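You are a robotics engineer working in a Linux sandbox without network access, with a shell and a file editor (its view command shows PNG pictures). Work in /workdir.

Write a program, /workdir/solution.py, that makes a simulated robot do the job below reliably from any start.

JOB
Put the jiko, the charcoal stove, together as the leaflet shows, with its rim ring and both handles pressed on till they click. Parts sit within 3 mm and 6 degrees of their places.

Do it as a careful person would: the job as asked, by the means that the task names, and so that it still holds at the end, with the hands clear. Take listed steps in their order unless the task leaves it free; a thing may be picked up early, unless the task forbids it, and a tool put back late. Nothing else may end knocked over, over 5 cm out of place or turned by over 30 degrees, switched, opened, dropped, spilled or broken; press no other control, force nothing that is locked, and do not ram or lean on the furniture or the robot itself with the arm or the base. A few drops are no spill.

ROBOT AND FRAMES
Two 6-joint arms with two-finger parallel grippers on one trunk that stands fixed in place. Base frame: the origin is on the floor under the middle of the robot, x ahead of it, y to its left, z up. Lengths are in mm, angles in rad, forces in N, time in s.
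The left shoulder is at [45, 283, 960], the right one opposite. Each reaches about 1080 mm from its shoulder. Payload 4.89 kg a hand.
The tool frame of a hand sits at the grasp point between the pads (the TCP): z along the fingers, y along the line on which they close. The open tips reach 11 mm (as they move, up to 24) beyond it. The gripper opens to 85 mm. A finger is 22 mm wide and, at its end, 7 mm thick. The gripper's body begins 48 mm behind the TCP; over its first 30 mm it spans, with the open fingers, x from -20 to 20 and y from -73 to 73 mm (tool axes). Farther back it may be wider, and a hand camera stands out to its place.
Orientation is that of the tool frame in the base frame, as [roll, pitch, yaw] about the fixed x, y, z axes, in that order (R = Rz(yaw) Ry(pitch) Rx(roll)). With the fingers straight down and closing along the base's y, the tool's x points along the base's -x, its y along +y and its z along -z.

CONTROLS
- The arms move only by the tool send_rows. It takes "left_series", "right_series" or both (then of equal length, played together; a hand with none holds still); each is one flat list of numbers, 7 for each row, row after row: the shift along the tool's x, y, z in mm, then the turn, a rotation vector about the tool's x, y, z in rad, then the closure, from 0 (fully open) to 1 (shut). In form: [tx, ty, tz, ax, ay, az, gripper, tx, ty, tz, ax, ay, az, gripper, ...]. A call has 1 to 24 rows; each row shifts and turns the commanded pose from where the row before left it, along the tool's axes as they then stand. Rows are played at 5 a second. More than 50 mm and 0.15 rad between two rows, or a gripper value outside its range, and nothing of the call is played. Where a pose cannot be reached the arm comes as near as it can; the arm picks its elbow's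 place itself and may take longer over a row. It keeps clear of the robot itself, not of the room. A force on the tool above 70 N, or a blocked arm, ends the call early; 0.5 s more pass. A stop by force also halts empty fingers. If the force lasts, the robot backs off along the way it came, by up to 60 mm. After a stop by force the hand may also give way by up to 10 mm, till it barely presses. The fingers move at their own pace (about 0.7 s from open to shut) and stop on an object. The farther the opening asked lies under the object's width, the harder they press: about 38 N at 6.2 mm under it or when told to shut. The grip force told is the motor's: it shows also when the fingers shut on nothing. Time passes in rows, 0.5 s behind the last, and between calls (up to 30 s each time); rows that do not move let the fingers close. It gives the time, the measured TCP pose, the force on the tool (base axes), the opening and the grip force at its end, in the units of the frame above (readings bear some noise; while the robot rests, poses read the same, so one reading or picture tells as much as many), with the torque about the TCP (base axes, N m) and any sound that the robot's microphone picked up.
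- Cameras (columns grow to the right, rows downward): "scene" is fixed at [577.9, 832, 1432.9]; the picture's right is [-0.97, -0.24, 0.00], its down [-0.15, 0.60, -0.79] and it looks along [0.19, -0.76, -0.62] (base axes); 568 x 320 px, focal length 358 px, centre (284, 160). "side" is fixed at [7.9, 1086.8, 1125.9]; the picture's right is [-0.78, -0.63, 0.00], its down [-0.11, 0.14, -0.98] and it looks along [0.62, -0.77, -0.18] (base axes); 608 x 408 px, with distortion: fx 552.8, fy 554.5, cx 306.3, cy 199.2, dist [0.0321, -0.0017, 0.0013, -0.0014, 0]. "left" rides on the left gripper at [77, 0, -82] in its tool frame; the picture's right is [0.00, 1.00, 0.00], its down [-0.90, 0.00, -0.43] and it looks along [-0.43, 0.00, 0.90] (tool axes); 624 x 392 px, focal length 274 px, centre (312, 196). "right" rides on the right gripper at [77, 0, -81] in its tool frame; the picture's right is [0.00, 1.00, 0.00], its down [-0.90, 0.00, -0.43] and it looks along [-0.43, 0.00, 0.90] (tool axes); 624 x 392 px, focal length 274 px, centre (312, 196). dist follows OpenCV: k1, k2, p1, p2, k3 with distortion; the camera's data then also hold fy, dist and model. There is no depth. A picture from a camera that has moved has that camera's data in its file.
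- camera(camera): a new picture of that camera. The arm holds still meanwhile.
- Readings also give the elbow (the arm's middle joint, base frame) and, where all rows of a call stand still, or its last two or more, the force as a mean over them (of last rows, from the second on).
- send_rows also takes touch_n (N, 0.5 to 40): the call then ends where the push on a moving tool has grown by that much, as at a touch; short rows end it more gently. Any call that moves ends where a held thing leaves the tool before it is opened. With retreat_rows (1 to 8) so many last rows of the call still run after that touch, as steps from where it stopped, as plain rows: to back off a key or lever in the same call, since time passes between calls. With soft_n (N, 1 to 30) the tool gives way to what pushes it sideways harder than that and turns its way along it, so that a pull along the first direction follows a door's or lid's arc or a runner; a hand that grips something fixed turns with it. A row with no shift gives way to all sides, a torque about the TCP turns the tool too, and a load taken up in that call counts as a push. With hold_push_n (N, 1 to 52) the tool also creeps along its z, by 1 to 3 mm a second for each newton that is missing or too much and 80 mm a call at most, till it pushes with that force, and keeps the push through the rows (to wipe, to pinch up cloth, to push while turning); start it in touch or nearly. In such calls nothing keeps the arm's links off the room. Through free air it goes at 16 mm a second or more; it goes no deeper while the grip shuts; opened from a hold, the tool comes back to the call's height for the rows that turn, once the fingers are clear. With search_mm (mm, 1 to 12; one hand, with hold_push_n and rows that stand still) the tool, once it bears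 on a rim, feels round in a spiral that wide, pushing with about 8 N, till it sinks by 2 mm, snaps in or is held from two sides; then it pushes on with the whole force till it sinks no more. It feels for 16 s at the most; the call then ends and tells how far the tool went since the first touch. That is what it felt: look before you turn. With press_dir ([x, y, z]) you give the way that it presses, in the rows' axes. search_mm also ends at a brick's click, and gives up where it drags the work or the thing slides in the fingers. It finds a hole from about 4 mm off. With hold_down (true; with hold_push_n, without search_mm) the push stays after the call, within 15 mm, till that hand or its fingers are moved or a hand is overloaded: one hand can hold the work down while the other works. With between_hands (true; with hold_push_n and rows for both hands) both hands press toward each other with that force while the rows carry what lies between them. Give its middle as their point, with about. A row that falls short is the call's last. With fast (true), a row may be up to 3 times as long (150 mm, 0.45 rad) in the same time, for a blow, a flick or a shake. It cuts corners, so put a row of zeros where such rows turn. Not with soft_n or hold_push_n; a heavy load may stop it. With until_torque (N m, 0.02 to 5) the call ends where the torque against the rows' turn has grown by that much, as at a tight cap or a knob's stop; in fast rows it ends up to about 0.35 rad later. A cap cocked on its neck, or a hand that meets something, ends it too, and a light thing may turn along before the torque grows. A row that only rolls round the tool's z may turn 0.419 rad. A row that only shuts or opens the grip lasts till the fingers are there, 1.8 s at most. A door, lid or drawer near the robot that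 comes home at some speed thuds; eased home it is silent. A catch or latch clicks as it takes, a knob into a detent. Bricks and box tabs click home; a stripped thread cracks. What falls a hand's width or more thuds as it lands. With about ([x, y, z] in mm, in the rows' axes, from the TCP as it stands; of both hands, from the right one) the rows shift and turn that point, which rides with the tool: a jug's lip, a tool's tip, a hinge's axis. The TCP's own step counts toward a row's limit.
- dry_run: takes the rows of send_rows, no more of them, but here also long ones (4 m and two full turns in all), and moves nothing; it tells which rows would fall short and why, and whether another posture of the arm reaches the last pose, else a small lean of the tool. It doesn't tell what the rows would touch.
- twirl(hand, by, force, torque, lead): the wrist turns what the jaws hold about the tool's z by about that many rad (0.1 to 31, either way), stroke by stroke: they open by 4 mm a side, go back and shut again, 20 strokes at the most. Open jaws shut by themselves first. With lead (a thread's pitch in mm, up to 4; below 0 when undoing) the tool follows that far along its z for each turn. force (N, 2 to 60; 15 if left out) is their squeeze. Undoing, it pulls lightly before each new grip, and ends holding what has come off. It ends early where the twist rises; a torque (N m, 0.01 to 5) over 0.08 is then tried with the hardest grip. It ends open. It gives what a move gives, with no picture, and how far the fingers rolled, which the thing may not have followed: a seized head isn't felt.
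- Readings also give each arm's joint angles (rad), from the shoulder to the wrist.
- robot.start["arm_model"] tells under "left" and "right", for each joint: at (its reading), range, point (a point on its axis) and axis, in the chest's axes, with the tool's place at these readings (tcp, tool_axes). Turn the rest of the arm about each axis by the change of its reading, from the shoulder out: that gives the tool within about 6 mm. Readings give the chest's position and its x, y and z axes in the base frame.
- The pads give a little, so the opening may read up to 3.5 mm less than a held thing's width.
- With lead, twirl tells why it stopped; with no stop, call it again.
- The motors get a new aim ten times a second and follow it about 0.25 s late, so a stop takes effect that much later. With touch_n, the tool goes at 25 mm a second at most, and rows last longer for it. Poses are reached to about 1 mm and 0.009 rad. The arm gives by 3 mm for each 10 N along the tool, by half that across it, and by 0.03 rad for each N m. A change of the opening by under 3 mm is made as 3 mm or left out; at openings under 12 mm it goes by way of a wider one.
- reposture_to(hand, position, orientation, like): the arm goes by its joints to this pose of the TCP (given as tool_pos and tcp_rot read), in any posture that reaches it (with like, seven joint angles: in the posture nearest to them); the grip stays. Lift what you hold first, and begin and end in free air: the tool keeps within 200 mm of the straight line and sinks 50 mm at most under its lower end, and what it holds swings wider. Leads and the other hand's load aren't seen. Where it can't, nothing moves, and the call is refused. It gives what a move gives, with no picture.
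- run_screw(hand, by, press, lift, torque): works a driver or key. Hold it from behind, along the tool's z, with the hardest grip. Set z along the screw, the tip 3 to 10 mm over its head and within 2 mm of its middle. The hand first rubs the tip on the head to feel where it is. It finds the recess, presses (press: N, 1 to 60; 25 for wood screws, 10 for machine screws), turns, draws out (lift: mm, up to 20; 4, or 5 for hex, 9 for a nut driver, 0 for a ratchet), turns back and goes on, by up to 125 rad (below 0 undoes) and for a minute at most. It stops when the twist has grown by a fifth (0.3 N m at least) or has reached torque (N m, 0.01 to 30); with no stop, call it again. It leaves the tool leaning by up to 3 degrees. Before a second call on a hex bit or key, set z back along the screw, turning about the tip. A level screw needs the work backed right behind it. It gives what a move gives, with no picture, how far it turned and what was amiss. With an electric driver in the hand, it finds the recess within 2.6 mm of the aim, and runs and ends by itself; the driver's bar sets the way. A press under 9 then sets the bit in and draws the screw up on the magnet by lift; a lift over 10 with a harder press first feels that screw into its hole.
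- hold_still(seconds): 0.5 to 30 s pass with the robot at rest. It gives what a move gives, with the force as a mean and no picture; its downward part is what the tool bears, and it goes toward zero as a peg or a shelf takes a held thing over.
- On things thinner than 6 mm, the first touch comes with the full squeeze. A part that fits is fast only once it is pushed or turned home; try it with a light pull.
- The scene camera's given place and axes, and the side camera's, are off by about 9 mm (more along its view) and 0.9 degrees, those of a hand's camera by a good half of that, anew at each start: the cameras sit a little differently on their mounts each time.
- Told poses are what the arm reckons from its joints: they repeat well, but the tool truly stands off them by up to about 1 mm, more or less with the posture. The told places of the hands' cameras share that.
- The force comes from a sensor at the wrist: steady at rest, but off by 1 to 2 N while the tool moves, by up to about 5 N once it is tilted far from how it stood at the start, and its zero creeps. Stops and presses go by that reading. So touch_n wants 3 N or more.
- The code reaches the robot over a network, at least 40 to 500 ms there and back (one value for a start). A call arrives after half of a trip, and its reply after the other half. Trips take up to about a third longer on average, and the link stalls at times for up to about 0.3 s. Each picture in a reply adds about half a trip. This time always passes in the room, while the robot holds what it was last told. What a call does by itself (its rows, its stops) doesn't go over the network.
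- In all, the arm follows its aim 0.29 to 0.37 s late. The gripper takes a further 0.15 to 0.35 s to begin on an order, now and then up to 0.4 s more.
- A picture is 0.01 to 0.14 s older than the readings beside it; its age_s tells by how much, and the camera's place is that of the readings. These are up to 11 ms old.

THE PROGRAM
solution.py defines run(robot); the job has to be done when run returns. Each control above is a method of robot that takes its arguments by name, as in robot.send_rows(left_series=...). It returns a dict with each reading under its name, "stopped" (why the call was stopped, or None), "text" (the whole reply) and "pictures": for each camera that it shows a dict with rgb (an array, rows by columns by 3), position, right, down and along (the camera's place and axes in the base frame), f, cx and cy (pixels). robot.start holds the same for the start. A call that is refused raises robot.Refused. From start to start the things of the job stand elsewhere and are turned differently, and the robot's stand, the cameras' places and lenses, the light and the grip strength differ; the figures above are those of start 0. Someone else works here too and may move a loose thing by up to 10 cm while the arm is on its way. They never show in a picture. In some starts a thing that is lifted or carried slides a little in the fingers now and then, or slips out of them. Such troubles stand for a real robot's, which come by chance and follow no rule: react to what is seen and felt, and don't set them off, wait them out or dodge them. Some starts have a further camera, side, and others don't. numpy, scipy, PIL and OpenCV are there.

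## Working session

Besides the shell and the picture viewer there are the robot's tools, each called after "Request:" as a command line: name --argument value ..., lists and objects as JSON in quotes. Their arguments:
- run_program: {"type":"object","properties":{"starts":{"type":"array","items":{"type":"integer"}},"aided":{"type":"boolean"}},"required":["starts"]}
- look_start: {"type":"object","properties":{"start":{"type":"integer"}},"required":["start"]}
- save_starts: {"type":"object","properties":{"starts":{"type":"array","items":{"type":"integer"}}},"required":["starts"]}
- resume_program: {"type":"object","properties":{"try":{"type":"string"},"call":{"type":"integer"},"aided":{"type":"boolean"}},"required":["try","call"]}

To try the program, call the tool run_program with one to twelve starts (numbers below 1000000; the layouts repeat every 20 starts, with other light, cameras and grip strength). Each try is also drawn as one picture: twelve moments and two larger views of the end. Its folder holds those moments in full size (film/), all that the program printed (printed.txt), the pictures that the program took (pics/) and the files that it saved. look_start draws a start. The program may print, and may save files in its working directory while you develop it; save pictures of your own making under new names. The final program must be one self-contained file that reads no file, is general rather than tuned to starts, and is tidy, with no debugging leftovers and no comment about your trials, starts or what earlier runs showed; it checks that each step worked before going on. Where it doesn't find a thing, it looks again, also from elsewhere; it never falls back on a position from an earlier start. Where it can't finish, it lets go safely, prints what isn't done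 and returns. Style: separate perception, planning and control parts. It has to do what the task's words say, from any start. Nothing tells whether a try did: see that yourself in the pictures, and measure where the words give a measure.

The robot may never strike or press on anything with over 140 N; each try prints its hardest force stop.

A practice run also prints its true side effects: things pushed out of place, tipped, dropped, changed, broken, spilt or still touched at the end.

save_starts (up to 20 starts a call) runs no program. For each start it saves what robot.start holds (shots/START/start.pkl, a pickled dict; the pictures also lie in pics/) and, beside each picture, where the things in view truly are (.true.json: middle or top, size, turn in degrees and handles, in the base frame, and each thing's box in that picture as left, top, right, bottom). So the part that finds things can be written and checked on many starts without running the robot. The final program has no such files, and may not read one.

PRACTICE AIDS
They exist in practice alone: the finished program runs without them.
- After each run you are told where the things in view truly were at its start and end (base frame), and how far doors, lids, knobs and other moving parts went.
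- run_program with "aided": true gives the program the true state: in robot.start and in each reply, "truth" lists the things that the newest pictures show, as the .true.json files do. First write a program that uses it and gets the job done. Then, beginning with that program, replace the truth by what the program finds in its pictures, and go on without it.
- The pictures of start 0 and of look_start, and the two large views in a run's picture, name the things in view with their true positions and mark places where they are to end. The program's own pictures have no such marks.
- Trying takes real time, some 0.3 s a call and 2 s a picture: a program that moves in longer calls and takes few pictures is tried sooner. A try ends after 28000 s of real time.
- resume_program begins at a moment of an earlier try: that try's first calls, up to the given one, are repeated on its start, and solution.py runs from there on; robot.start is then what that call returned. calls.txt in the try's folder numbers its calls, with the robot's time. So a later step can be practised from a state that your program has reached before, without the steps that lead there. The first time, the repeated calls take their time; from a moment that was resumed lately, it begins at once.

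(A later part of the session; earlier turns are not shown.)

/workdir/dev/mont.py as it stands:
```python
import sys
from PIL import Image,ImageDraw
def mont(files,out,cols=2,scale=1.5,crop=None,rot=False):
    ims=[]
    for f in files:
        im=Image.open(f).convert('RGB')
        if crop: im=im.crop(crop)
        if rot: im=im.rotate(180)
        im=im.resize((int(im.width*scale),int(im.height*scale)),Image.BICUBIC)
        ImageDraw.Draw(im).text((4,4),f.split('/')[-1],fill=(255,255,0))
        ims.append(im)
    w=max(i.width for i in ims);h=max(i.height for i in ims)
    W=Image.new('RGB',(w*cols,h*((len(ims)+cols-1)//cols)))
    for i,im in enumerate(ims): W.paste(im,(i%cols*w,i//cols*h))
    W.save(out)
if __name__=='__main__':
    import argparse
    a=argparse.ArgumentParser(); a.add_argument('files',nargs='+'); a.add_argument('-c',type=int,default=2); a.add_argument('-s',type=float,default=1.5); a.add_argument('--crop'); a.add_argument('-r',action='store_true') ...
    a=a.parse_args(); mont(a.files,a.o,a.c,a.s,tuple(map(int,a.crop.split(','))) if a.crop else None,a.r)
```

View /workdir/m1.png

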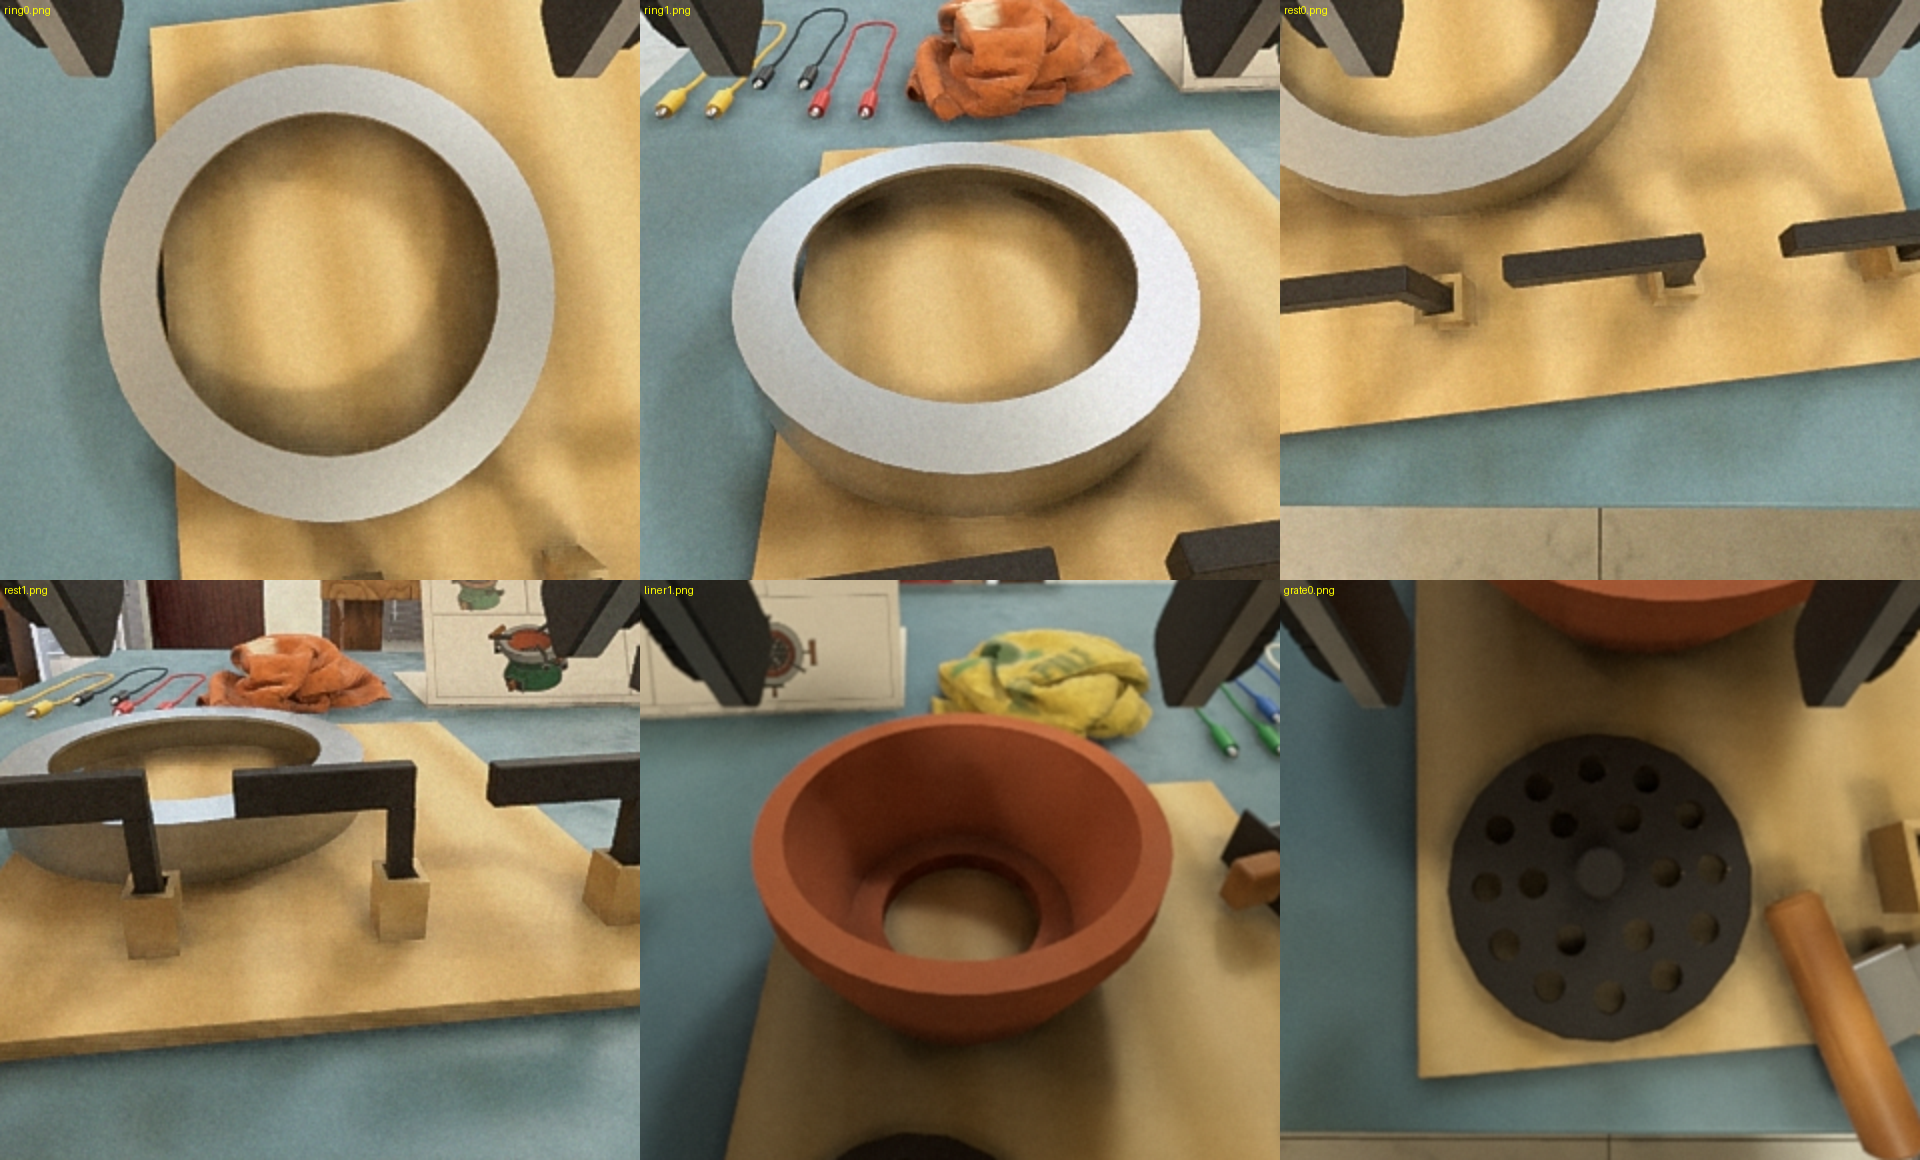

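View /workdir/m2.png

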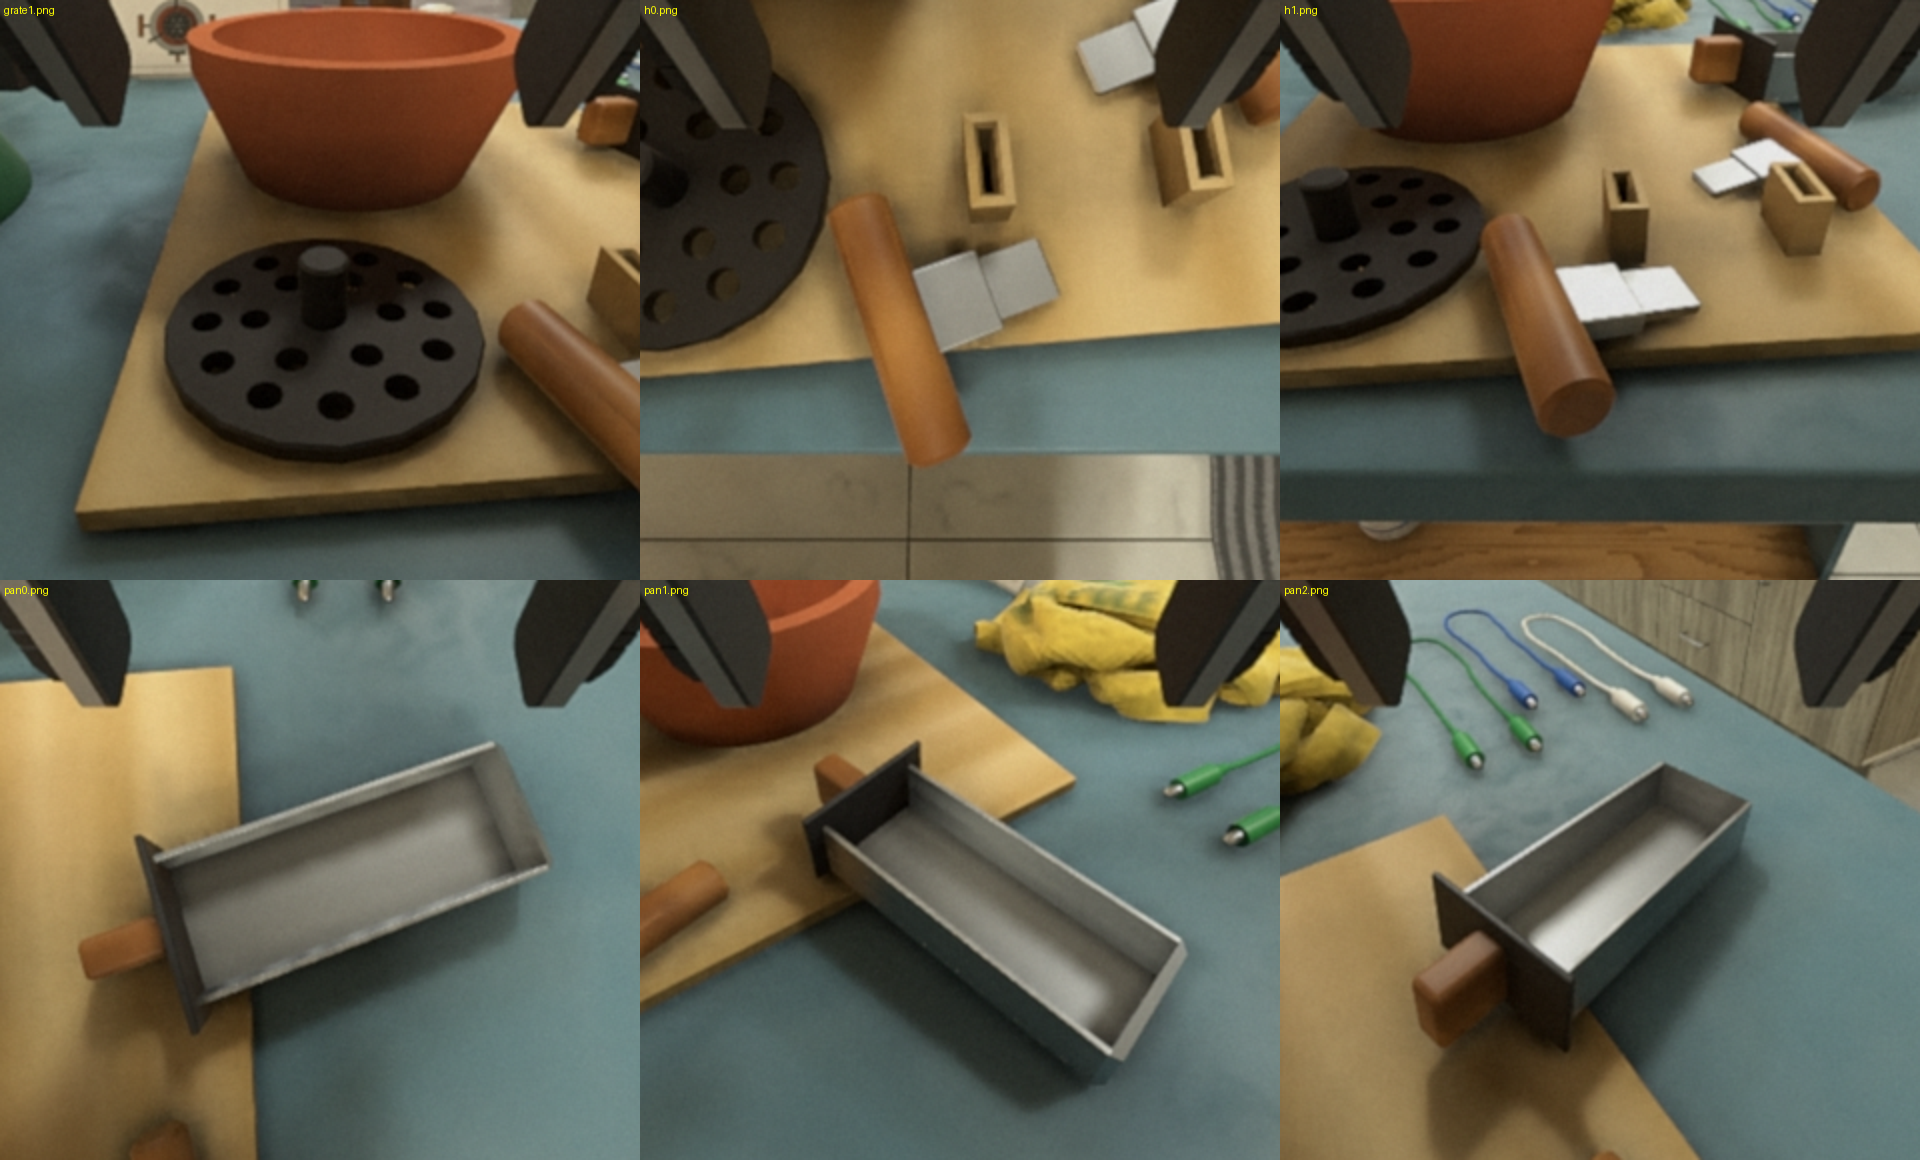

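```bash
cd /workdir && python3 - <<'E'
import pickle,numpy as np
from scipy.spatial.transform import Rotation as Rot
for s in range(20):
    d=pickle.load(open(f'shots/{s}/start.pkl','rb'))
    o=[]
    for h in('left','right'):
        p=d['pictures'][h]; R=Rot.from_euler('xyz',d[h+'_tcp_rot']).as_matrix()
        o.append((p['rgb'].shape[:2],p['f'],p.get('dist'),np.round(R.T@(p['position']-d[h+'_tool_pos']),1).tolist(),np.round(R.T@p['along'],3).tolist(),np.round(d[h+'_tcp_rot'],2).tolist()))
    print(s,o)
E
python3 dev/mont.py $(for s in 0 1 2 3 4 5 6 7 8 9 10 11 12 13 14 15 16 17 18 19; do echo shots/$s/pics/000_right.png; done) -c 4 -s 0.75; python3 -c "import cv2,scipy,numpy;print(cv2.__version__,scipy.__version__,numpy.__version__)"
```

```text
0 [((392, 624), 273.8, None, [77.1, 0.8, -81.6], [-0.429, 0.0, 0.903], [-3.14, 0.0, -3.14]), ((392, 624), 273.8, None, [77.0, -0.9, -81.5], [-0.432, 0.001, 0.902], [-3.14, -0.0, 3.14])]
1 [((392, 624), 273.8, None, [77.2, 0.9, -81.5], [-0.43, -0.001, 0.903], [3.14, 0.0, -3.14]), ((392, 624), 273.8, None, [76.8, -1.0, -81.6], [-0.429, -0.001, 0.903], [3.14, 0.0, 3.14])]
2 [((392, 624), 273.8, None, [77.2, -1.0, -81.8], [-0.431, -0.0, 0.902], [-3.14, 0.0, 3.14]), ((392, 624), 273.8, None, [76.3, 1.1, -81.7], [-0.43, -0.002, 0.903], [3.14, 0.0, -3.14])]
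3 [((392, 624), 273.8, None, [77.3, -0.5, -81.5], [-0.43, -0.002, 0.903], [3.14, 0.0, 3.14]), ((392, 624), 273.8, None, [76.1, 0.7, -81.6], [-0.431, -0.001, 0.903], [-3.14, 0.0, 3.14])]
4 [((392, 624), 273.8, None, [76.4, -0.3, -81.7], [-0.431, 0.001, 0.902], [-3.14, -0.0, -3.14]), ((392, 624), 273.8, None, [77.0, 1.1, -81.7], [-0.429, -0.001, 0.903], [3.14, 0.0, 3.14])]
5 [((392, 624), 273.8, None, [76.2, 0.1, -81.7], [-0.431, 0.001, 0.902], [-3.14, 0.0, -3.14]), ((392, 624), 273.8, None, [77.8, 0.4, -81.4], [-0.431, 0.001, 0.902], [-3.14, 0.0, -3.14])]
6 [((392, 624), 273.8, None, [77.5, -0.3, -81.9], [-0.43, 0.0, 0.903], [3.14, 0.0, 3.14]), ((392, 624), 273.8, None, [76.3, -0.4, -81.4], [-0.429, -0.001, 0.903], [3.14, 0.0, -3.14])]
7 [((392, 624), 273.8, None, [76.2, 0.0, -81.6], [-0.43, 0.001, 0.903], [-3.14, 0.0, -3.14]), ((392, 624), 273.8, None, [78.0, 0.7, -81.2], [-0.43, -0.0, 0.903], [3.14, -0.0, -3.14])]
8 [((392, 624), 273.8, None, [77.6, 0.4, -81.8], [-0.43, 0.001, 0.903], [-3.14, 0.0, -3.14]), ((392, 624), 273.8, None, [75.7, -0.4, -81.4], [-0.43, 0.001, 0.903], [3.14, -0.0, -3.14])]
9 [((392, 624), 273.8, None, [77.4, 0.4, -81.6], [-0.429, -0.001, 0.903], [-3.14, 0.0, -3.14]), ((392, 624), 273.8, None, [76.6, -0.6, -81.7], [-0.429, -0.001, 0.903], [-3.14, 0.0, 3.14])]
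10 [((392, 624), 273.8, None, [76.6, 0.5, -81.4], [-0.43, -0.002, 0.903], [-3.14, -0.0, -3.14]), ((392, 624), 273.8, None, [77.7, -0.3, -81.5], [-0.429, -0.001, 0.903], [3.14, 0.0, -3.14])]
11 [((392, 624), 273.8, None, [77.3, 0.3, -81.4], [-0.43, -0.0, 0.903], [3.14, 0.0, 3.14]), ((392, 624), 273.8, None, [76.2, -0.6, -81.8], [-0.43, 0.001, 0.903], [-3.14, 0.0, -3.14])]
12 [((392, 624), 273.8, None, [77.7, 0.3, -81.7], [-0.433, -0.001, 0.902], [-3.14, 0.0, 3.14]), ((392, 624), 273.8, None, [75.8, -0.2, -81.2], [-0.433, 0.002, 0.901], [-3.14, 0.0, 3.14])]
13 [((392, 624), 273.8, None, [76.5, -0.4, -81.9], [-0.43, -0.002, 0.903], [3.14, 0.0, 3.14]), ((392, 624), 273.8, None, [77.6, 1.1, -81.5], [-0.431, -0.001, 0.903], [-3.14, -0.0, -3.14])]
14 [((392, 624), 273.8, None, [77.3, 0.5, -81.4], [-0.431, 0.002, 0.902], [-3.14, 0.0, 3.14]), ((392, 624), 273.8, None, [76.8, -0.6, -81.5], [-0.431, 0.0, 0.903], [-3.14, 0.0, -3.14])]
15 [((392, 624), 273.8, None, [77.3, 0.6, -81.8], [-0.429, 0.001, 0.903], [-3.14, 0.0, -3.14]), ((392, 624), 273.8, None, [76.7, -0.9, -81.3], [-0.43, -0.0, 0.903], [3.14, 0.0, -3.14])]
16 [((392, 624), 273.8, None, [77.8, -0.0, -81.8], [-0.429, 0.001, 0.903], [-3.14, -0.0, -3.14]), ((392, 624), 273.8, None, [75.7, -0.3, -81.5], [-0.429, 0.002, 0.903], [-3.14, 0.0, -3.14])]
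17 [((392, 624), 273.8, None, [76.6, 0.3, -81.6], [-0.432, -0.0, 0.902], [3.14, 0.0, -3.14]), ((392, 624), 273.8, None, [77.5, -0.7, -81.6], [-0.431, -0.0, 0.902], [3.14, -0.0, 3.14])]
18 [((392, 624), 273.8, None, [76.5, -0.8, -81.7], [-0.43, 0.0, 0.903], [-3.14, 0.0, -3.14]), ((392, 624), 273.8, None, [76.7, 1.0, -81.5], [-0.43, 0.003, 0.903], [-3.14, -0.0, 3.14])]
19 [((392, 624), 273.8, None, [77.7, 0.0, -81.4], [-0.43, 0.0, 0.903], [3.14, 0.0, 3.14]), ((392, 624), 273.8, None, [75.6, -0.4, -81.5], [-0.43, -0.0, 0.903], [-3.14, 0.0, 3.14])]
4.12.0 1.16.1 2.3.5
```

View /workdir/m.png

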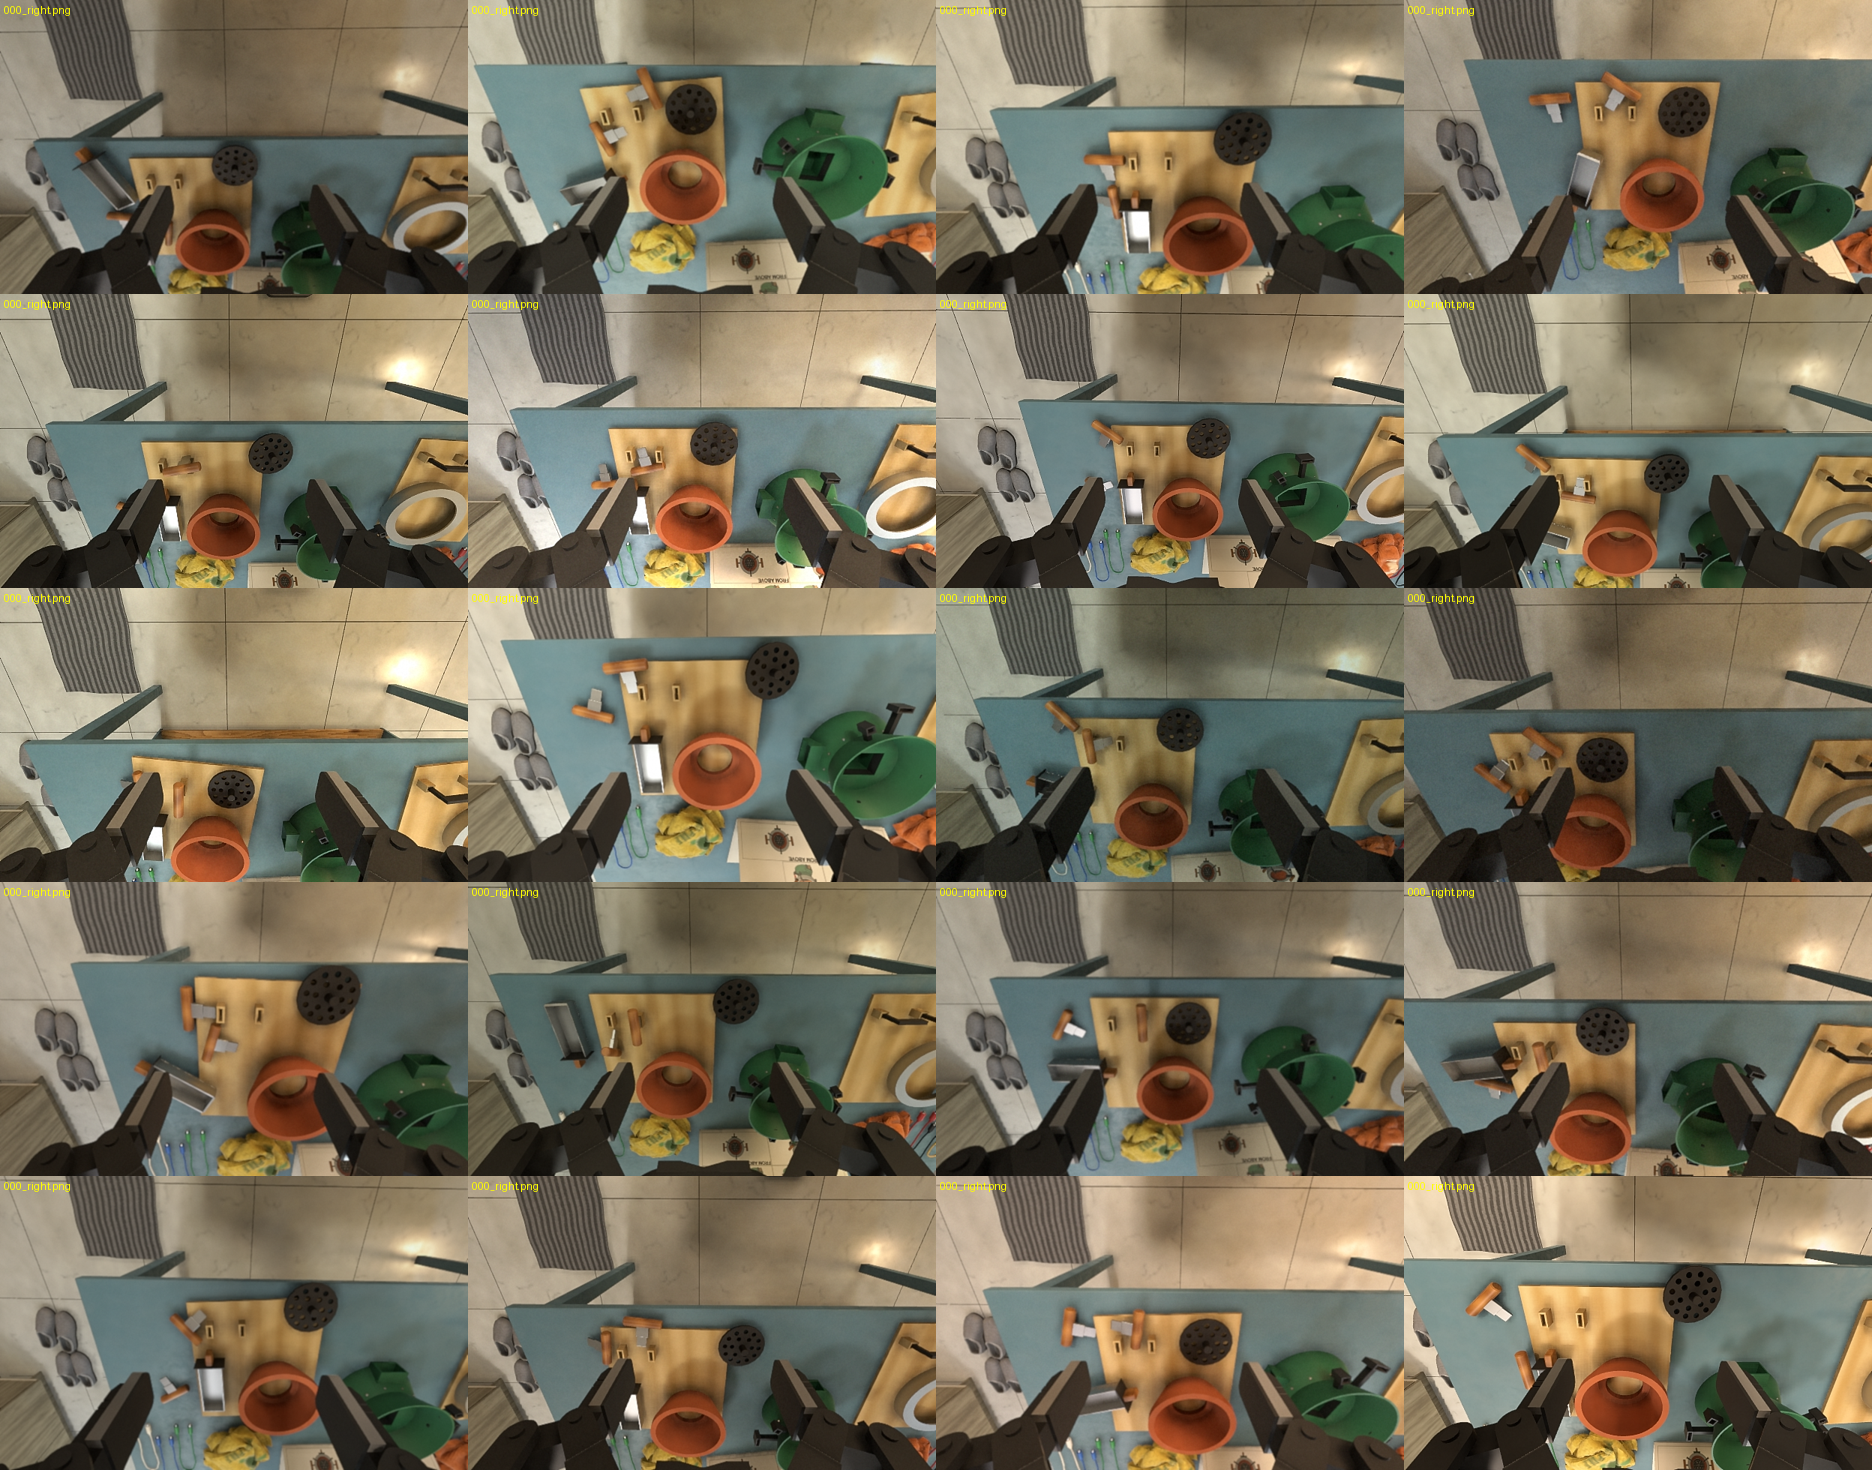

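```bash
mkdir -p /workdir/src && cd /workdir && cat > src/10_geometry.py <<'E'
# =====================================================================================
# Geometry: poses (4 x 4 matrices, mm) and solids
# =====================================================================================

X, Y, Z = np.eye(3)


def unit(v):
    v = np.asarray(v, float)
    return v / np.maximum(np.linalg.norm(v, axis=-1, keepdims=True), 1e-12)


def pose(position=(0, 0, 0), rotation=None):
    t = np.eye(4)
    t[:3, 3] = position
    if rotation is not None:
        t[:3, :3] = rotation
    return t


def shift(x=0.0, y=0.0, z=0.0):
    return pose((x, y, z))


def turn(axis, degrees):
    return pose(rotation=cv2.Rodrigues(unit(axis) * np.radians(degrees))[0])


def twist(v):
    """The pose of a shift (mm) and a rotation vector (rad), given as six numbers."""
    return pose(v[:3], cv2.Rodrigues(np.asarray(v[3:], float))[0])


def untwist(t):
    return np.r_[t[:3, 3], Rotation.from_matrix(t[:3, :3]).as_rotvec()]


def frame(position, z, x):
    """The pose with this z axis whose x axis is as near to x as it can be."""
    z = unit(z)
    x = unit(np.asarray(x, float) - z * np.dot(x, z))
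    return pose(position, np.column_stack([x, np.cross(z, x), z]))


def inv(t):
    return pose(-t[:3, :3].T @ t[:3, 3], t[:3, :3].T)


def apply(t, points):
    return np.asarray(points, float) @ t[:3, :3].T + t[:3, 3]


def heading(degrees):
    return np.array([np.cos(np.radians(degrees)), np.sin(np.radians(degrees)), 0.0])


def bearing(v):
    return np.degrees(np.arctan2(v[1], v[0]))


def wrap(degrees):
    return (degrees + 180.0) % 360.0 - 180.0


def angle_between(a, b):
    return np.degrees(np.arccos(np.clip(np.dot(unit(a), unit(b)), -1, 1)))


def gap(a, b):
    """How far two poses are apart: (mm, degrees)."""
    d = untwist(inv(a) @ b)
    return np.linalg.norm(d[:3]), np.degrees(np.linalg.norm(d[3:]))


def blend(a, b, s):
    return a @ twist(untwist(inv(a) @ b) * s)


def along_line(a, b, spacing):
    n = max(1, int(np.linalg.norm(b - a) / spacing + 0.4))
    points = a + np.outer((np.arange(n) + 0.5) / n, b - a)
    return points, np.tile(unit(b - a), (n, 1))


class Solid:
    """A solid made from a plane outline (one or more closed loops), placed in its part."""

    def __init__(self, loops, place, tint):
        loops = [np.asarray(loop, float) for loop in loops]
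        self.a = np.concatenate(loops)
        self.b = np.concatenate([np.roll(loop, -1, axis=0) for loop in loops])
        self.place = np.eye(4) if place is None else place
        self.back = inv(self.place)
        self.tint = tint

    def encloses(self, q):
        a, b = self.a, self.b
        rise = np.where(b[:, 1] == a[:, 1], 1e-9, b[:, 1] - a[:, 1])
        spans = (a[:, 1] > q[:, 1:]) != (b[:, 1] > q[:, 1:])
        left = q[:, :1] < a[:, 0] + (q[:, 1:] - a[:, 1]) * (b[:, 0] - a[:, 0]) / rise
        return (spans & left).sum(axis=1) % 2 == 1

    def outline_distance(self, q):
        side = self.b - self.a
        offset = q[:, None] - self.a
        s = np.clip((offset * side).sum(axis=2) / (side * side).sum(axis=1), 0, 1)
        d = np.sqrt(((offset - s[..., None] * side) ** 2).sum(axis=2).min(axis=1))
        return np.where(self.encloses(q), -d, d)


class Prism(Solid):
    """An outline in x, y drawn out along z."""

    def __init__(self, loops, z0, z1, place=None, tint=None):
        super().__init__(loops, place, tint)
        self.z0, self.z1 = z0, z1
        self.low, self.high = np.r_[self.a.min(axis=0), z0], np.r_[self.a.max(axis=0), z1]

    def edges(self, eye, spacing):
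        lines = []
        for a, b in zip(self.a, self.b):
            lines += [(np.r_[a, z], np.r_[b, z]) for z in (self.z0, self.z1)]
            lines.append((np.r_[a, self.z0], np.r_[a, self.z1]))
        return [along_line(a, b, spacing) for a, b in lines]

    def first_hit(self, eye, rays):
        side, offset = self.b - self.a, self.a - eye[:2]
        det = rays[:, :1] * side[:, 1] - rays[:, 1:2] * side[:, 0]
        det = np.where(np.abs(det) < 1e-12, 1e-12, det)
        t = (offset[:, 0] * side[:, 1] - offset[:, 1] * side[:, 0]) / det
        s = (offset[:, 0] * rays[:, 1:2] - offset[:, 1] * rays[:, :1]) / det
        z = eye[2] + t * rays[:, 2:]
        first = np.where((t > 0) & (s >= 0) & (s <= 1) & (z >= self.z0) & (z <= self.z1), t, np.inf).min(axis=1)
        for level in (self.z0, self.z1):
            t = (level - eye[2]) / np.where(np.abs(rays[:, 2]) < 1e-12, 1e-12, rays[:, 2])
            hit = (t > 0) & self.encloses(eye[:2] + t[:, None] * rays[:, :2])
            first = np.minimum(first, np.where(hit, t, np.inf))
        return first

    def distance(self, p):
        d = self.outline_distance(p[:, :2])
        h = np.maximum(self.z0 - p[:, 2], p[:, 2] - self.z1)
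        return np.minimum(np.maximum(d, h), 0) + np.hypot(np.maximum(d, 0), np.maximum(h, 0))


class Lathe(Solid):
    """An outline in radius, z turned about z."""

    def __init__(self, profile, place=None, tint=None):
        super().__init__([profile], place, tint)
        radius = self.a[:, 0].max()
        self.low = np.array([-radius, -radius, self.a[:, 1].min()])
        self.high = np.array([radius, radius, self.a[:, 1].max()])

    def edges(self, eye, spacing):
        found = []
        for (r0, z0), (r1, z1) in zip(self.a, self.b):
            if r0 <= 0:
                continue
            phi = np.linspace(0, 2 * np.pi, max(8, int(2 * np.pi * r0 / spacing)), endpoint=False)
            c, s = np.cos(phi), np.sin(phi)
            found.append((np.column_stack([r0 * c, r0 * s, np.full_like(c, z0)]), np.column_stack([-s, c, 0 * c])))
            if r1 > 0 and abs(z1 - z0) > 3:
                grazing = (r0 + (r1 - r0) * (eye[2] - z0) / (z1 - z0)) / max(np.hypot(eye[0], eye[1]), 1e-9)
                if abs(grazing) < 1:
                    for sign in (-1, 1):
                        out = heading(bearing(eye) + sign * np.degrees(np.arccos(grazing)))
                        found.append(along_line(out * r0 + Z * z0, out * r1 + Z * z1, spacing))
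        return found

    def first_hit(self, eye, rays):
        first = np.full(len(rays), np.inf)
        flat = rays[:, 0] ** 2 + rays[:, 1] ** 2
        mixed = rays[:, :2] @ eye[:2]
        start = eye[:2] @ eye[:2]
        for (r0, z0), (r1, z1) in zip(self.a, self.b):
            if abs(z1 - z0) < 1e-6:
                t = (z0 - eye[2]) / np.where(np.abs(rays[:, 2]) < 1e-12, 1e-12, rays[:, 2])
                r2 = flat * t * t + 2 * mixed * t + start
                hit = (t > 0) & (r2 >= min(r0, r1) ** 2) & (r2 <= max(r0, r1) ** 2)
                first = np.minimum(first, np.where(hit, t, np.inf))
            elif r0 + r1 > 0:
                slope = (r1 - r0) / (z1 - z0)
                r, dr = r0 + slope * (eye[2] - z0), slope * rays[:, 2]
                qa, qb, qc = flat - dr * dr, mixed - r * dr, start - r * r
                qa = np.where(np.abs(qa) < 1e-12, 1e-12, qa)
                square = qb * qb - qa * qc
                for sign in (-1, 1):
                    t = (-qb + sign * np.sqrt(np.maximum(square, 0))) / qa
                    z = eye[2] + t * rays[:, 2]
                    hit = (square > 1e-3 * np.abs(qa)) & (t > 0) & (z >= min(z0, z1)) & (z <= max(z0, z1))
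                    first = np.minimum(first, np.where(hit, t, np.inf))
        return first

    def distance(self, p):
        return self.outline_distance(np.column_stack([np.hypot(p[:, 0], p[:, 1]), p[:, 2]]))


def rectangle(x0, x1, y0, y1):
    return [(x0, y0), (x1, y0), (x1, y1), (x0, y1)]


def centred(width, length):
    return rectangle(-width / 2, width / 2, -length / 2, length / 2)


def box(x0, x1, y0, y1, z0, z1, place=None, tint=None):
    return Prism([rectangle(x0, x1, y0, y1)], z0, z1, place, tint)


def rod(radius, z0, z1, place=None, tint=None):
    return Lathe([(-radius, z0), (radius, z0), (radius, z1), (-radius, z1)], place, tint)


class Shape:
    """A rigid thing: a union of solids."""

    def __init__(self, *solids):
        self.solids = solids
        corners = np.concatenate([apply(s.place, list(itertools.product(*zip(s.low, s.high)))) for s in solids])
        self.low, self.high = corners.min(axis=0), corners.max(axis=0)
        self.middle = (self.low + self.high) / 2
        self.radius = np.linalg.norm(self.high - self.low) / 2

    def edges(self, eye, spacing):
        """Points and directions of all creases and of the outline as seen from the eye."""
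        points, tangents = [], []
        for solid in self.solids:
            for p, t in solid.edges(apply(solid.back, eye), spacing):
                points.append(apply(solid.place, p))
                tangents.append(t @ solid.place[:3, :3].T)
        return np.concatenate(points), np.concatenate(tangents)

    def cast(self, eye, rays):
        """For unit rays from the eye: the distance to the first hit and the solid hit (-1: none)."""
        first, which = np.full(len(rays), np.inf), np.full(len(rays), -1)
        for i, solid in enumerate(self.solids):
            start, local = apply(solid.back, eye), rays @ solid.place[:3, :3]
            to_middle = (solid.low + solid.high) / 2 - start
            near = np.flatnonzero(to_middle @ to_middle - (local @ to_middle) ** 2
                                  <= ((solid.high - solid.low) ** 2).sum() / 4)
            if len(near):
                t = solid.first_hit(start, local[near])
                nearer = t < first[near]
                first[near[nearer]], which[near[nearer]] = t[nearer], i
        return first, which

    def distance(self, points, far=30.0):
        """Signed distance of points from the surface; `far` for all that are farther away."""
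        d = np.full(len(points), far)
        for solid in self.solids:
            p = apply(solid.back, points)
            near = np.flatnonzero(((p > solid.low - far) & (p < solid.high + far)).all(axis=1))
            if len(near):
                d[near] = np.minimum(d[near], solid.distance(p[near]))
        return d

E
cat > dev/head.py <<'E'
import itertools
import cv2
import numpy as np
from scipy.spatial.transform import Rotation
from scipy import ndimage
E
cat > dev/geofit.py <<'E'
import pickle,sys
exec(open('/workdir/dev/head.py').read()); exec(open('/workdir/src/10_geometry.py').read())
from PIL import Image,ImageDraw
def load(f):
    pic,r=pickle.load(open(f,'rb'))
    R=np.column_stack([pic['right'],pic['down'],pic['along']]); U,_,V=np.linalg.svd(R)
    pic['T']=pose(pic['position'],U@V); pic['name']=f.split('/')[-1][:-4]
    pic['img']=np.sqrt(pic['rgb'].astype(np.float32)+4)*16
    return pic
def proj(pic,T,P):
    q=apply(inv(T),P); return q[:,:2]/q[:,2:]*pic['f']+[pic['cx']-.5,pic['cy']-.5]
def visible(shape,W,T,sp):
    eye=apply(inv(W),T[:3,3]); p,t=shape.edges(eye,sp)
    d=np.linalg.norm(p-eye,axis=1); first,_=shape.cast(eye,unit(p-eye))
    return p,t,first>d-0.5
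def match(pic,uv,n,R):
    s=np.arange(-R-1,R+1.01,0.5); tt=np.column_stack([-n[:,1],n[:,0]])
    prof=0
    for k in(-1.5,0,1.5):
        g=(uv[:,None]+s[None,:,None]*n[:,None]+k*tt[:,None]).astype(np.float32)
        prof=prof+cv2.remap(pic['img'],g[...,0],g[...,1],cv2.INTER_CUBIC,borderMode=cv2.BORDER_REPLICATE)/3
    G=np.linalg.norm(prof[:,2:]-prof[:,:-2],axis=2); s=s[1:-1]
    c=G[:,1:-1]; pk=(c>G[:,:-2])&(c>=G[:,2:])
    sc=np.where(pk,np.minimum(c,30)*np.exp(-.5*(s[1:-1]/(R*.6))**2),0)
    j=sc.argmax(1); i=np.arange(len(j)); a,b,c=G[i,j],G[i,j+1],G[i,j+2]
    off=s[j+1]+0.5*0.5*(a-c)/np.minimum(a-2*b+c,-1e-6)
    w=np.clip((b-5)/15,0,1)*(sc.max(1)>0)
    return np.clip(off,-R-1,R+1),w
def fit(build,P,free,views,Rs=(8,6,4,3,2,2,1.5),sp=3.03,prior={},mask=True):
    """build(P)-> list of (shape,pose fn(view), view filter); cam offsets P['L0'..'L5'], P['R0'..]"""
    def camT(P,v): return v['T']@twist(np.array([P.get(v['hand']+str(i),0)*(1 if i<3 else .01) for i in range(6)]))
    def pts(P,items):
        ms=build(P); out=[]
        for k,v,sel,n in items:
            sh,W=ms[k][0],ms[k][1]; T=camT(P,v)
            if callable(W): W=W(v)
            p,t=sh.edges(apply(inv(W),T[:3,3]),sp)
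            if len(p)!=len(sel): return None
            out.append((proj(v,T,apply(W,p[sel]))*n).sum(1))
        return np.concatenate(out)
    P0=dict(P)
    for R in Rs:
        ms=build(P); items=[];res=[];ws=[]
        for k,(sh,W0,names) in enumerate(ms):
            for v in views:
                if names and v['name'] not in names: continue
                W=W0(v) if callable(W0) else W0
                T=camT(P,v); p,t,vis=visible(sh,W,T,sp)
                uv=proj(v,T,apply(W,p)); d=proj(v,T,apply(W,p+t*.1))-uv
                vis&=(uv[:,0]>4)&(uv[:,0]<620)&(uv[:,1]>4)&(uv[:,1]<388)&(apply(inv(T)@W,p)[:,2]>20)
                if mask and not callable(W0): vis&=~((uv[:,1]>245)&(np.abs(uv[:,0]-312)>80))
                if vis.sum()<3: continue
                d=unit(d[vis]); n=np.column_stack([-d[:,1],d[:,0]])
                off,w=match(v,uv[vis],n,R); items.append((k,v,vis,n)); res.append(off); ws.append(w)
        res=np.concatenate(res); ws=np.concatenate(ws); f0=pts(P,items); J=[]
        for name in free:
            for e in(0.01,-0.01):
                Q=dict(P);Q[name]=P.get(name,0)+e; f=pts(Q,items)
                if f is not None: break
            J.append((f-f0)/e if f is not None else f0*0)
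        J=np.array(J).T; dx=np.zeros(len(free)); lam=np.array([1/prior.get(n,5.)**2 for n in free]); x0=np.array([P0.get(n,0)-P.get(n,0) for n in free])
        for it in range(8):
            r=res-J@dx; w=ws/(1+(r/(R*.25))**2)**2*2
            H=J.T@(J*w[:,None])+np.diag(lam); dx=np.linalg.solve(H,J.T@(w*res)+lam*x0)
        for n,d in zip(free,dx): P[n]=P.get(n,0)+d
    sd=np.sqrt(np.diag(np.linalg.inv(H)))
    print('rms',np.sqrt((w*r*r).sum()/w.sum()),'inl',(np.abs(r)<.7)[ws>0].mean(),len(r))
    print(', '.join(f"{n}={P[n]:.2f}({s:.2f})" for n,s in zip(free,sd)))
    return camT
def draw(build,P,views,out,crop=(152,10,472,300),S=2,cols=3):
    ims=[]
    for v in views:
        T=v['T']@twist(np.array([P.get(v['hand']+str(i),0)*(1 if i<3 else .01) for i in range(6)]))
        im=Image.fromarray(v['rgb']).crop(crop); im=im.resize((im.width*S,im.height*S),Image.BICUBIC); D=ImageDraw.Draw(im)
        for sh,W,names in build(P):
            if names and v['name'] not in names: continue
            if callable(W): W=W(v)
            p,t,vis=visible(sh,W,T,1.5); uv=(proj(v,T,apply(W,p[vis]))+.5-crop[:2])*S-.5
            for u in uv: D.point(tuple(np.round(u)),fill=(255,0,255))
        ims.append(im.rotate(180))
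    w,h=ims[0].size; M=Image.new('RGB',(w*cols,h*((len(ims)+cols-1)//cols)))
    for i,im in enumerate(ims): M.paste(im,(i%cols*w,i//cols*h))
    M.save(out)
V={}
for n in 'body1 body2 body3 body4 body5 ring0 ring1 rest0 rest1'.split(): V[n]=load(f'/workdir/runs/003_start1/{n}.pkl'); V[n]['hand']='L'
for n in 'body6 body7 liner1 grate0 grate1 h0 h1 h2 pan0 pan1 pan2'.split(): V[n]=load(f'/workdir/runs/003_start1/{n}.pkl'); V[n]['hand']='R'
def tri(P,*obs):
    A=0;b=0
    for n,u,v_ in obs:
        v=V[n]; T=v['T']@twist(np.array([P.get(v['hand']+str(i),0)*(1 if i<3 else .01) for i in range(6)]))
        u,v_=472-(u%640)/2,300-(v_%580)/2
        d=T[:3,:3]@unit([(u-312)/v['f'],(v_-196)/v['f'],1]); M=np.eye(3)-np.outer(d,d); A=A+M; b=b+M@T[:3,3]
    return np.linalg.solve(A,b)
E
cat > dev/g1.py <<'E'
exec(open('/workdir/dev/geofit.py').read())
B=inv(shift(776,44,740)@turn(Z,-97))
for name,obs in dict(
 mouth_tr=[('body1',371,537),('body2',1018,449),('body3',1788,387)],
 mouth_tl=[('body1',211,513),('body2',843,442),('body3',1695,456)],
 mouth_bl=[('body2',848,535),('body3',1690,520)],
 mouth_br=[('body2',1013,552),('body3',1777,450)],
 hole=[('body1',277,204),('body4',256,828)],
 hole2=[('body1',383,213),('body4',373,837)],
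 sock=[('body1',31,277),('body3',1465,326),('body4',436,916),('body5',1093,838)],
 sockb=[('body3',1479,397),('body4',427,989),('body5',1074,894)],
 hs=[('body3',1322,311),('body4',245,1011),('body5',893,937)],
 hsb=[('body4',201,1073),('body5',853,967)],
 hst=[('body4',194,1018),('body5',844,943)],
).items(): print(name,np.round(apply(B,tri({},*obs)),1))
E
python3 dev/g1.py
```

```text
mouth_tr [  32.1 -113.1   45.1]
mouth_tl [ -28.1 -112.4   42.8]
mouth_bl [ -28.2 -114.2    3.6]
mouth_br [  32.  -114.7    3.4]
hole [-20.5   9.6  90.5]
hole2 [ 16.9 -27.3  91.5]
sock [-96.3 -65.4 112.8]
sockb [-97.8 -66.8  79.2]
hs [-130.7  -10.2  100.1]
hsb [-131.7    6.3   68.2]
hst [-130.6    5.9   92.1]
```

```bash
cd /workdir && cat > dev/g2.py <<'E'
exec(open('/workdir/dev/geofit.py').read())
from types import SimpleNamespace as NS
P=dict(bx=776,by=44,bz=740,byaw=-97,Rb=88,zf=4,Rw=66,zw=70,Rt=88,Ri=85,Rf=62,zfl=72,H=118,
 my=112,mw=31,mz0=0.5,mz1=43,miw=28,miz0=7,miz1=39,hx=21,hy=21,
 sr=104,so=8,si=5,sz0=86,sz1=112,hr=127.5,hox=6,hoy=16,hix=3,hiy=13,hz0=74,hz1=98,aw=4,az0=90,az1=98,bw=4,bz0=82,bz1=90)
def body(P):
    p=NS(**P)
    s=[Lathe([(0,0),(p.Rb,0),(p.Rb,p.zf),(p.Rw,p.zw),(p.Rt,p.H),(p.Ri,p.H),(p.Rf,p.zfl),(0,p.zfl)]),
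       Prism([rectangle(-p.mw,p.mw,p.mz0,p.mz1),rectangle(-p.miw,p.miw,p.miz0,p.miz1)],60,p.my,turn(X,90)),
       Prism([centred(2*p.hx,2*p.hy),centred(2*p.hx-.1,2*p.hy-.1)],p.zfl-1,p.zfl+.1)]
    for a in(90,210,330):
        s+=[Prism([centred(2*p.so,2*p.so),centred(2*p.si,2*p.si)],p.sz0,p.sz1,turn(Z,a)@shift(p.sr)),box(78,p.sr-p.so,-p.aw,p.aw,p.az0,p.az1,turn(Z,a))]
    for a in(0,180):
        s+=[Prism([centred(2*p.hox,2*p.hoy),centred(2*p.hix,2*p.hiy)],p.hz0,p.hz1,turn(Z,a)@shift(p.hr)),box(74,p.hr-p.hox,-p.bw,p.bw,p.bz0,p.bz1,turn(Z,a))]
    return Shape(*s)
def build(P): return [(body(P),shift(P['bx'],P['by'],P['bz'])@turn(Z,P['byaw']),None)]
views=[V['body%d'%i] for i in range(1,8)]
cams=[h+str(i) for h in 'LR' for i in range(6)]
if __name__=='__main__':
  fit(build,P,cams+['bx','by','byaw'],views,Rs=(10,8,6,4),prior={c:(4 if int(c[1])<3 else .7) for c in cams})
  fit(build,P,cams+[k for k in P if k not in cams+['bz','H']],views,Rs=(5,4,3,3,2,2),prior={c:(4 if int(c[1])<3 else .7) for c in cams})
  draw(build,P,views[:6],'/workdir/m.png')
  pickle.dump(P,open('/workdir/dev/P.pkl','wb'))
E
time python3 dev/g2.py
```

```text
rms 0.6676541642546094 inl 0.3290146607569042 7789
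L0=-3.25(0.37), L1=5.26(0.11), L2=5.34(0.07), L3=2.96(0.04), L4=1.54(0.14), L5=0.68(0.08), R0=-5.39(0.49), R1=-2.19(0.25), R2=1.13(0.14), R3=-1.48(0.08), R4=2.24(0.17), R5=2.34(0.12), bx=775.43(0.06), by=44.99(0.05), byaw=-96.04(0.09)
rms 0.29366862209960704 inl 0.6033770432908209 7838
L0=-2.64(0.39), L1=0.18(0.14), L2=8.41(0.25), L3=1.27(0.05), L4=1.81(0.15), L5=-0.22(0.09), R0=-5.29(0.59), R1=-3.73(0.35), R2=4.76(0.34), R3=-1.84(0.12), R4=2.09(0.21), R5=2.99(0.14), bx=772.62(0.06), by=45.42(0.06), byaw=-95.86(0.09), Rb=91.70(0.14), zf=11.53(0.36), Rw=68.97(0.26), zw=69.42(0.52), Rt=88.40(0.13), Ri=88.38(0.13), Rf=62.10(0.26), zfl=68.51(0.12), my=107.82(0.14), mw=29.83(0.08), mz0=1.31(0.18), mz1=41.75(0.14), miw=26.95(0.09), miz0=6.20(0.21), miz1=39.24(0.17), hx=18.44(0.11), hy=26.80(0.12), sr=101.65(0.13), so=7.46(0.06), si=3.85(0.12), sz0=85.20(0.28), sz1=111.10(0.11), hr=127.02(0.15), hox=5.39(0.06), hoy=14.65(0.13), hix=3.25(0.08), hiy=13.97(0.30), hz0=73.78(0.24), hz1=96.84(0.08), aw=3.15(0.31), az0=88.65(0.32), az1=97.20(0.32), bw=0.28(0.10), bz0=79.69(0.29), bz1=89.50(0.17)
real	0m20.908s
user	0m21.362s
sys	0m0.116s
```

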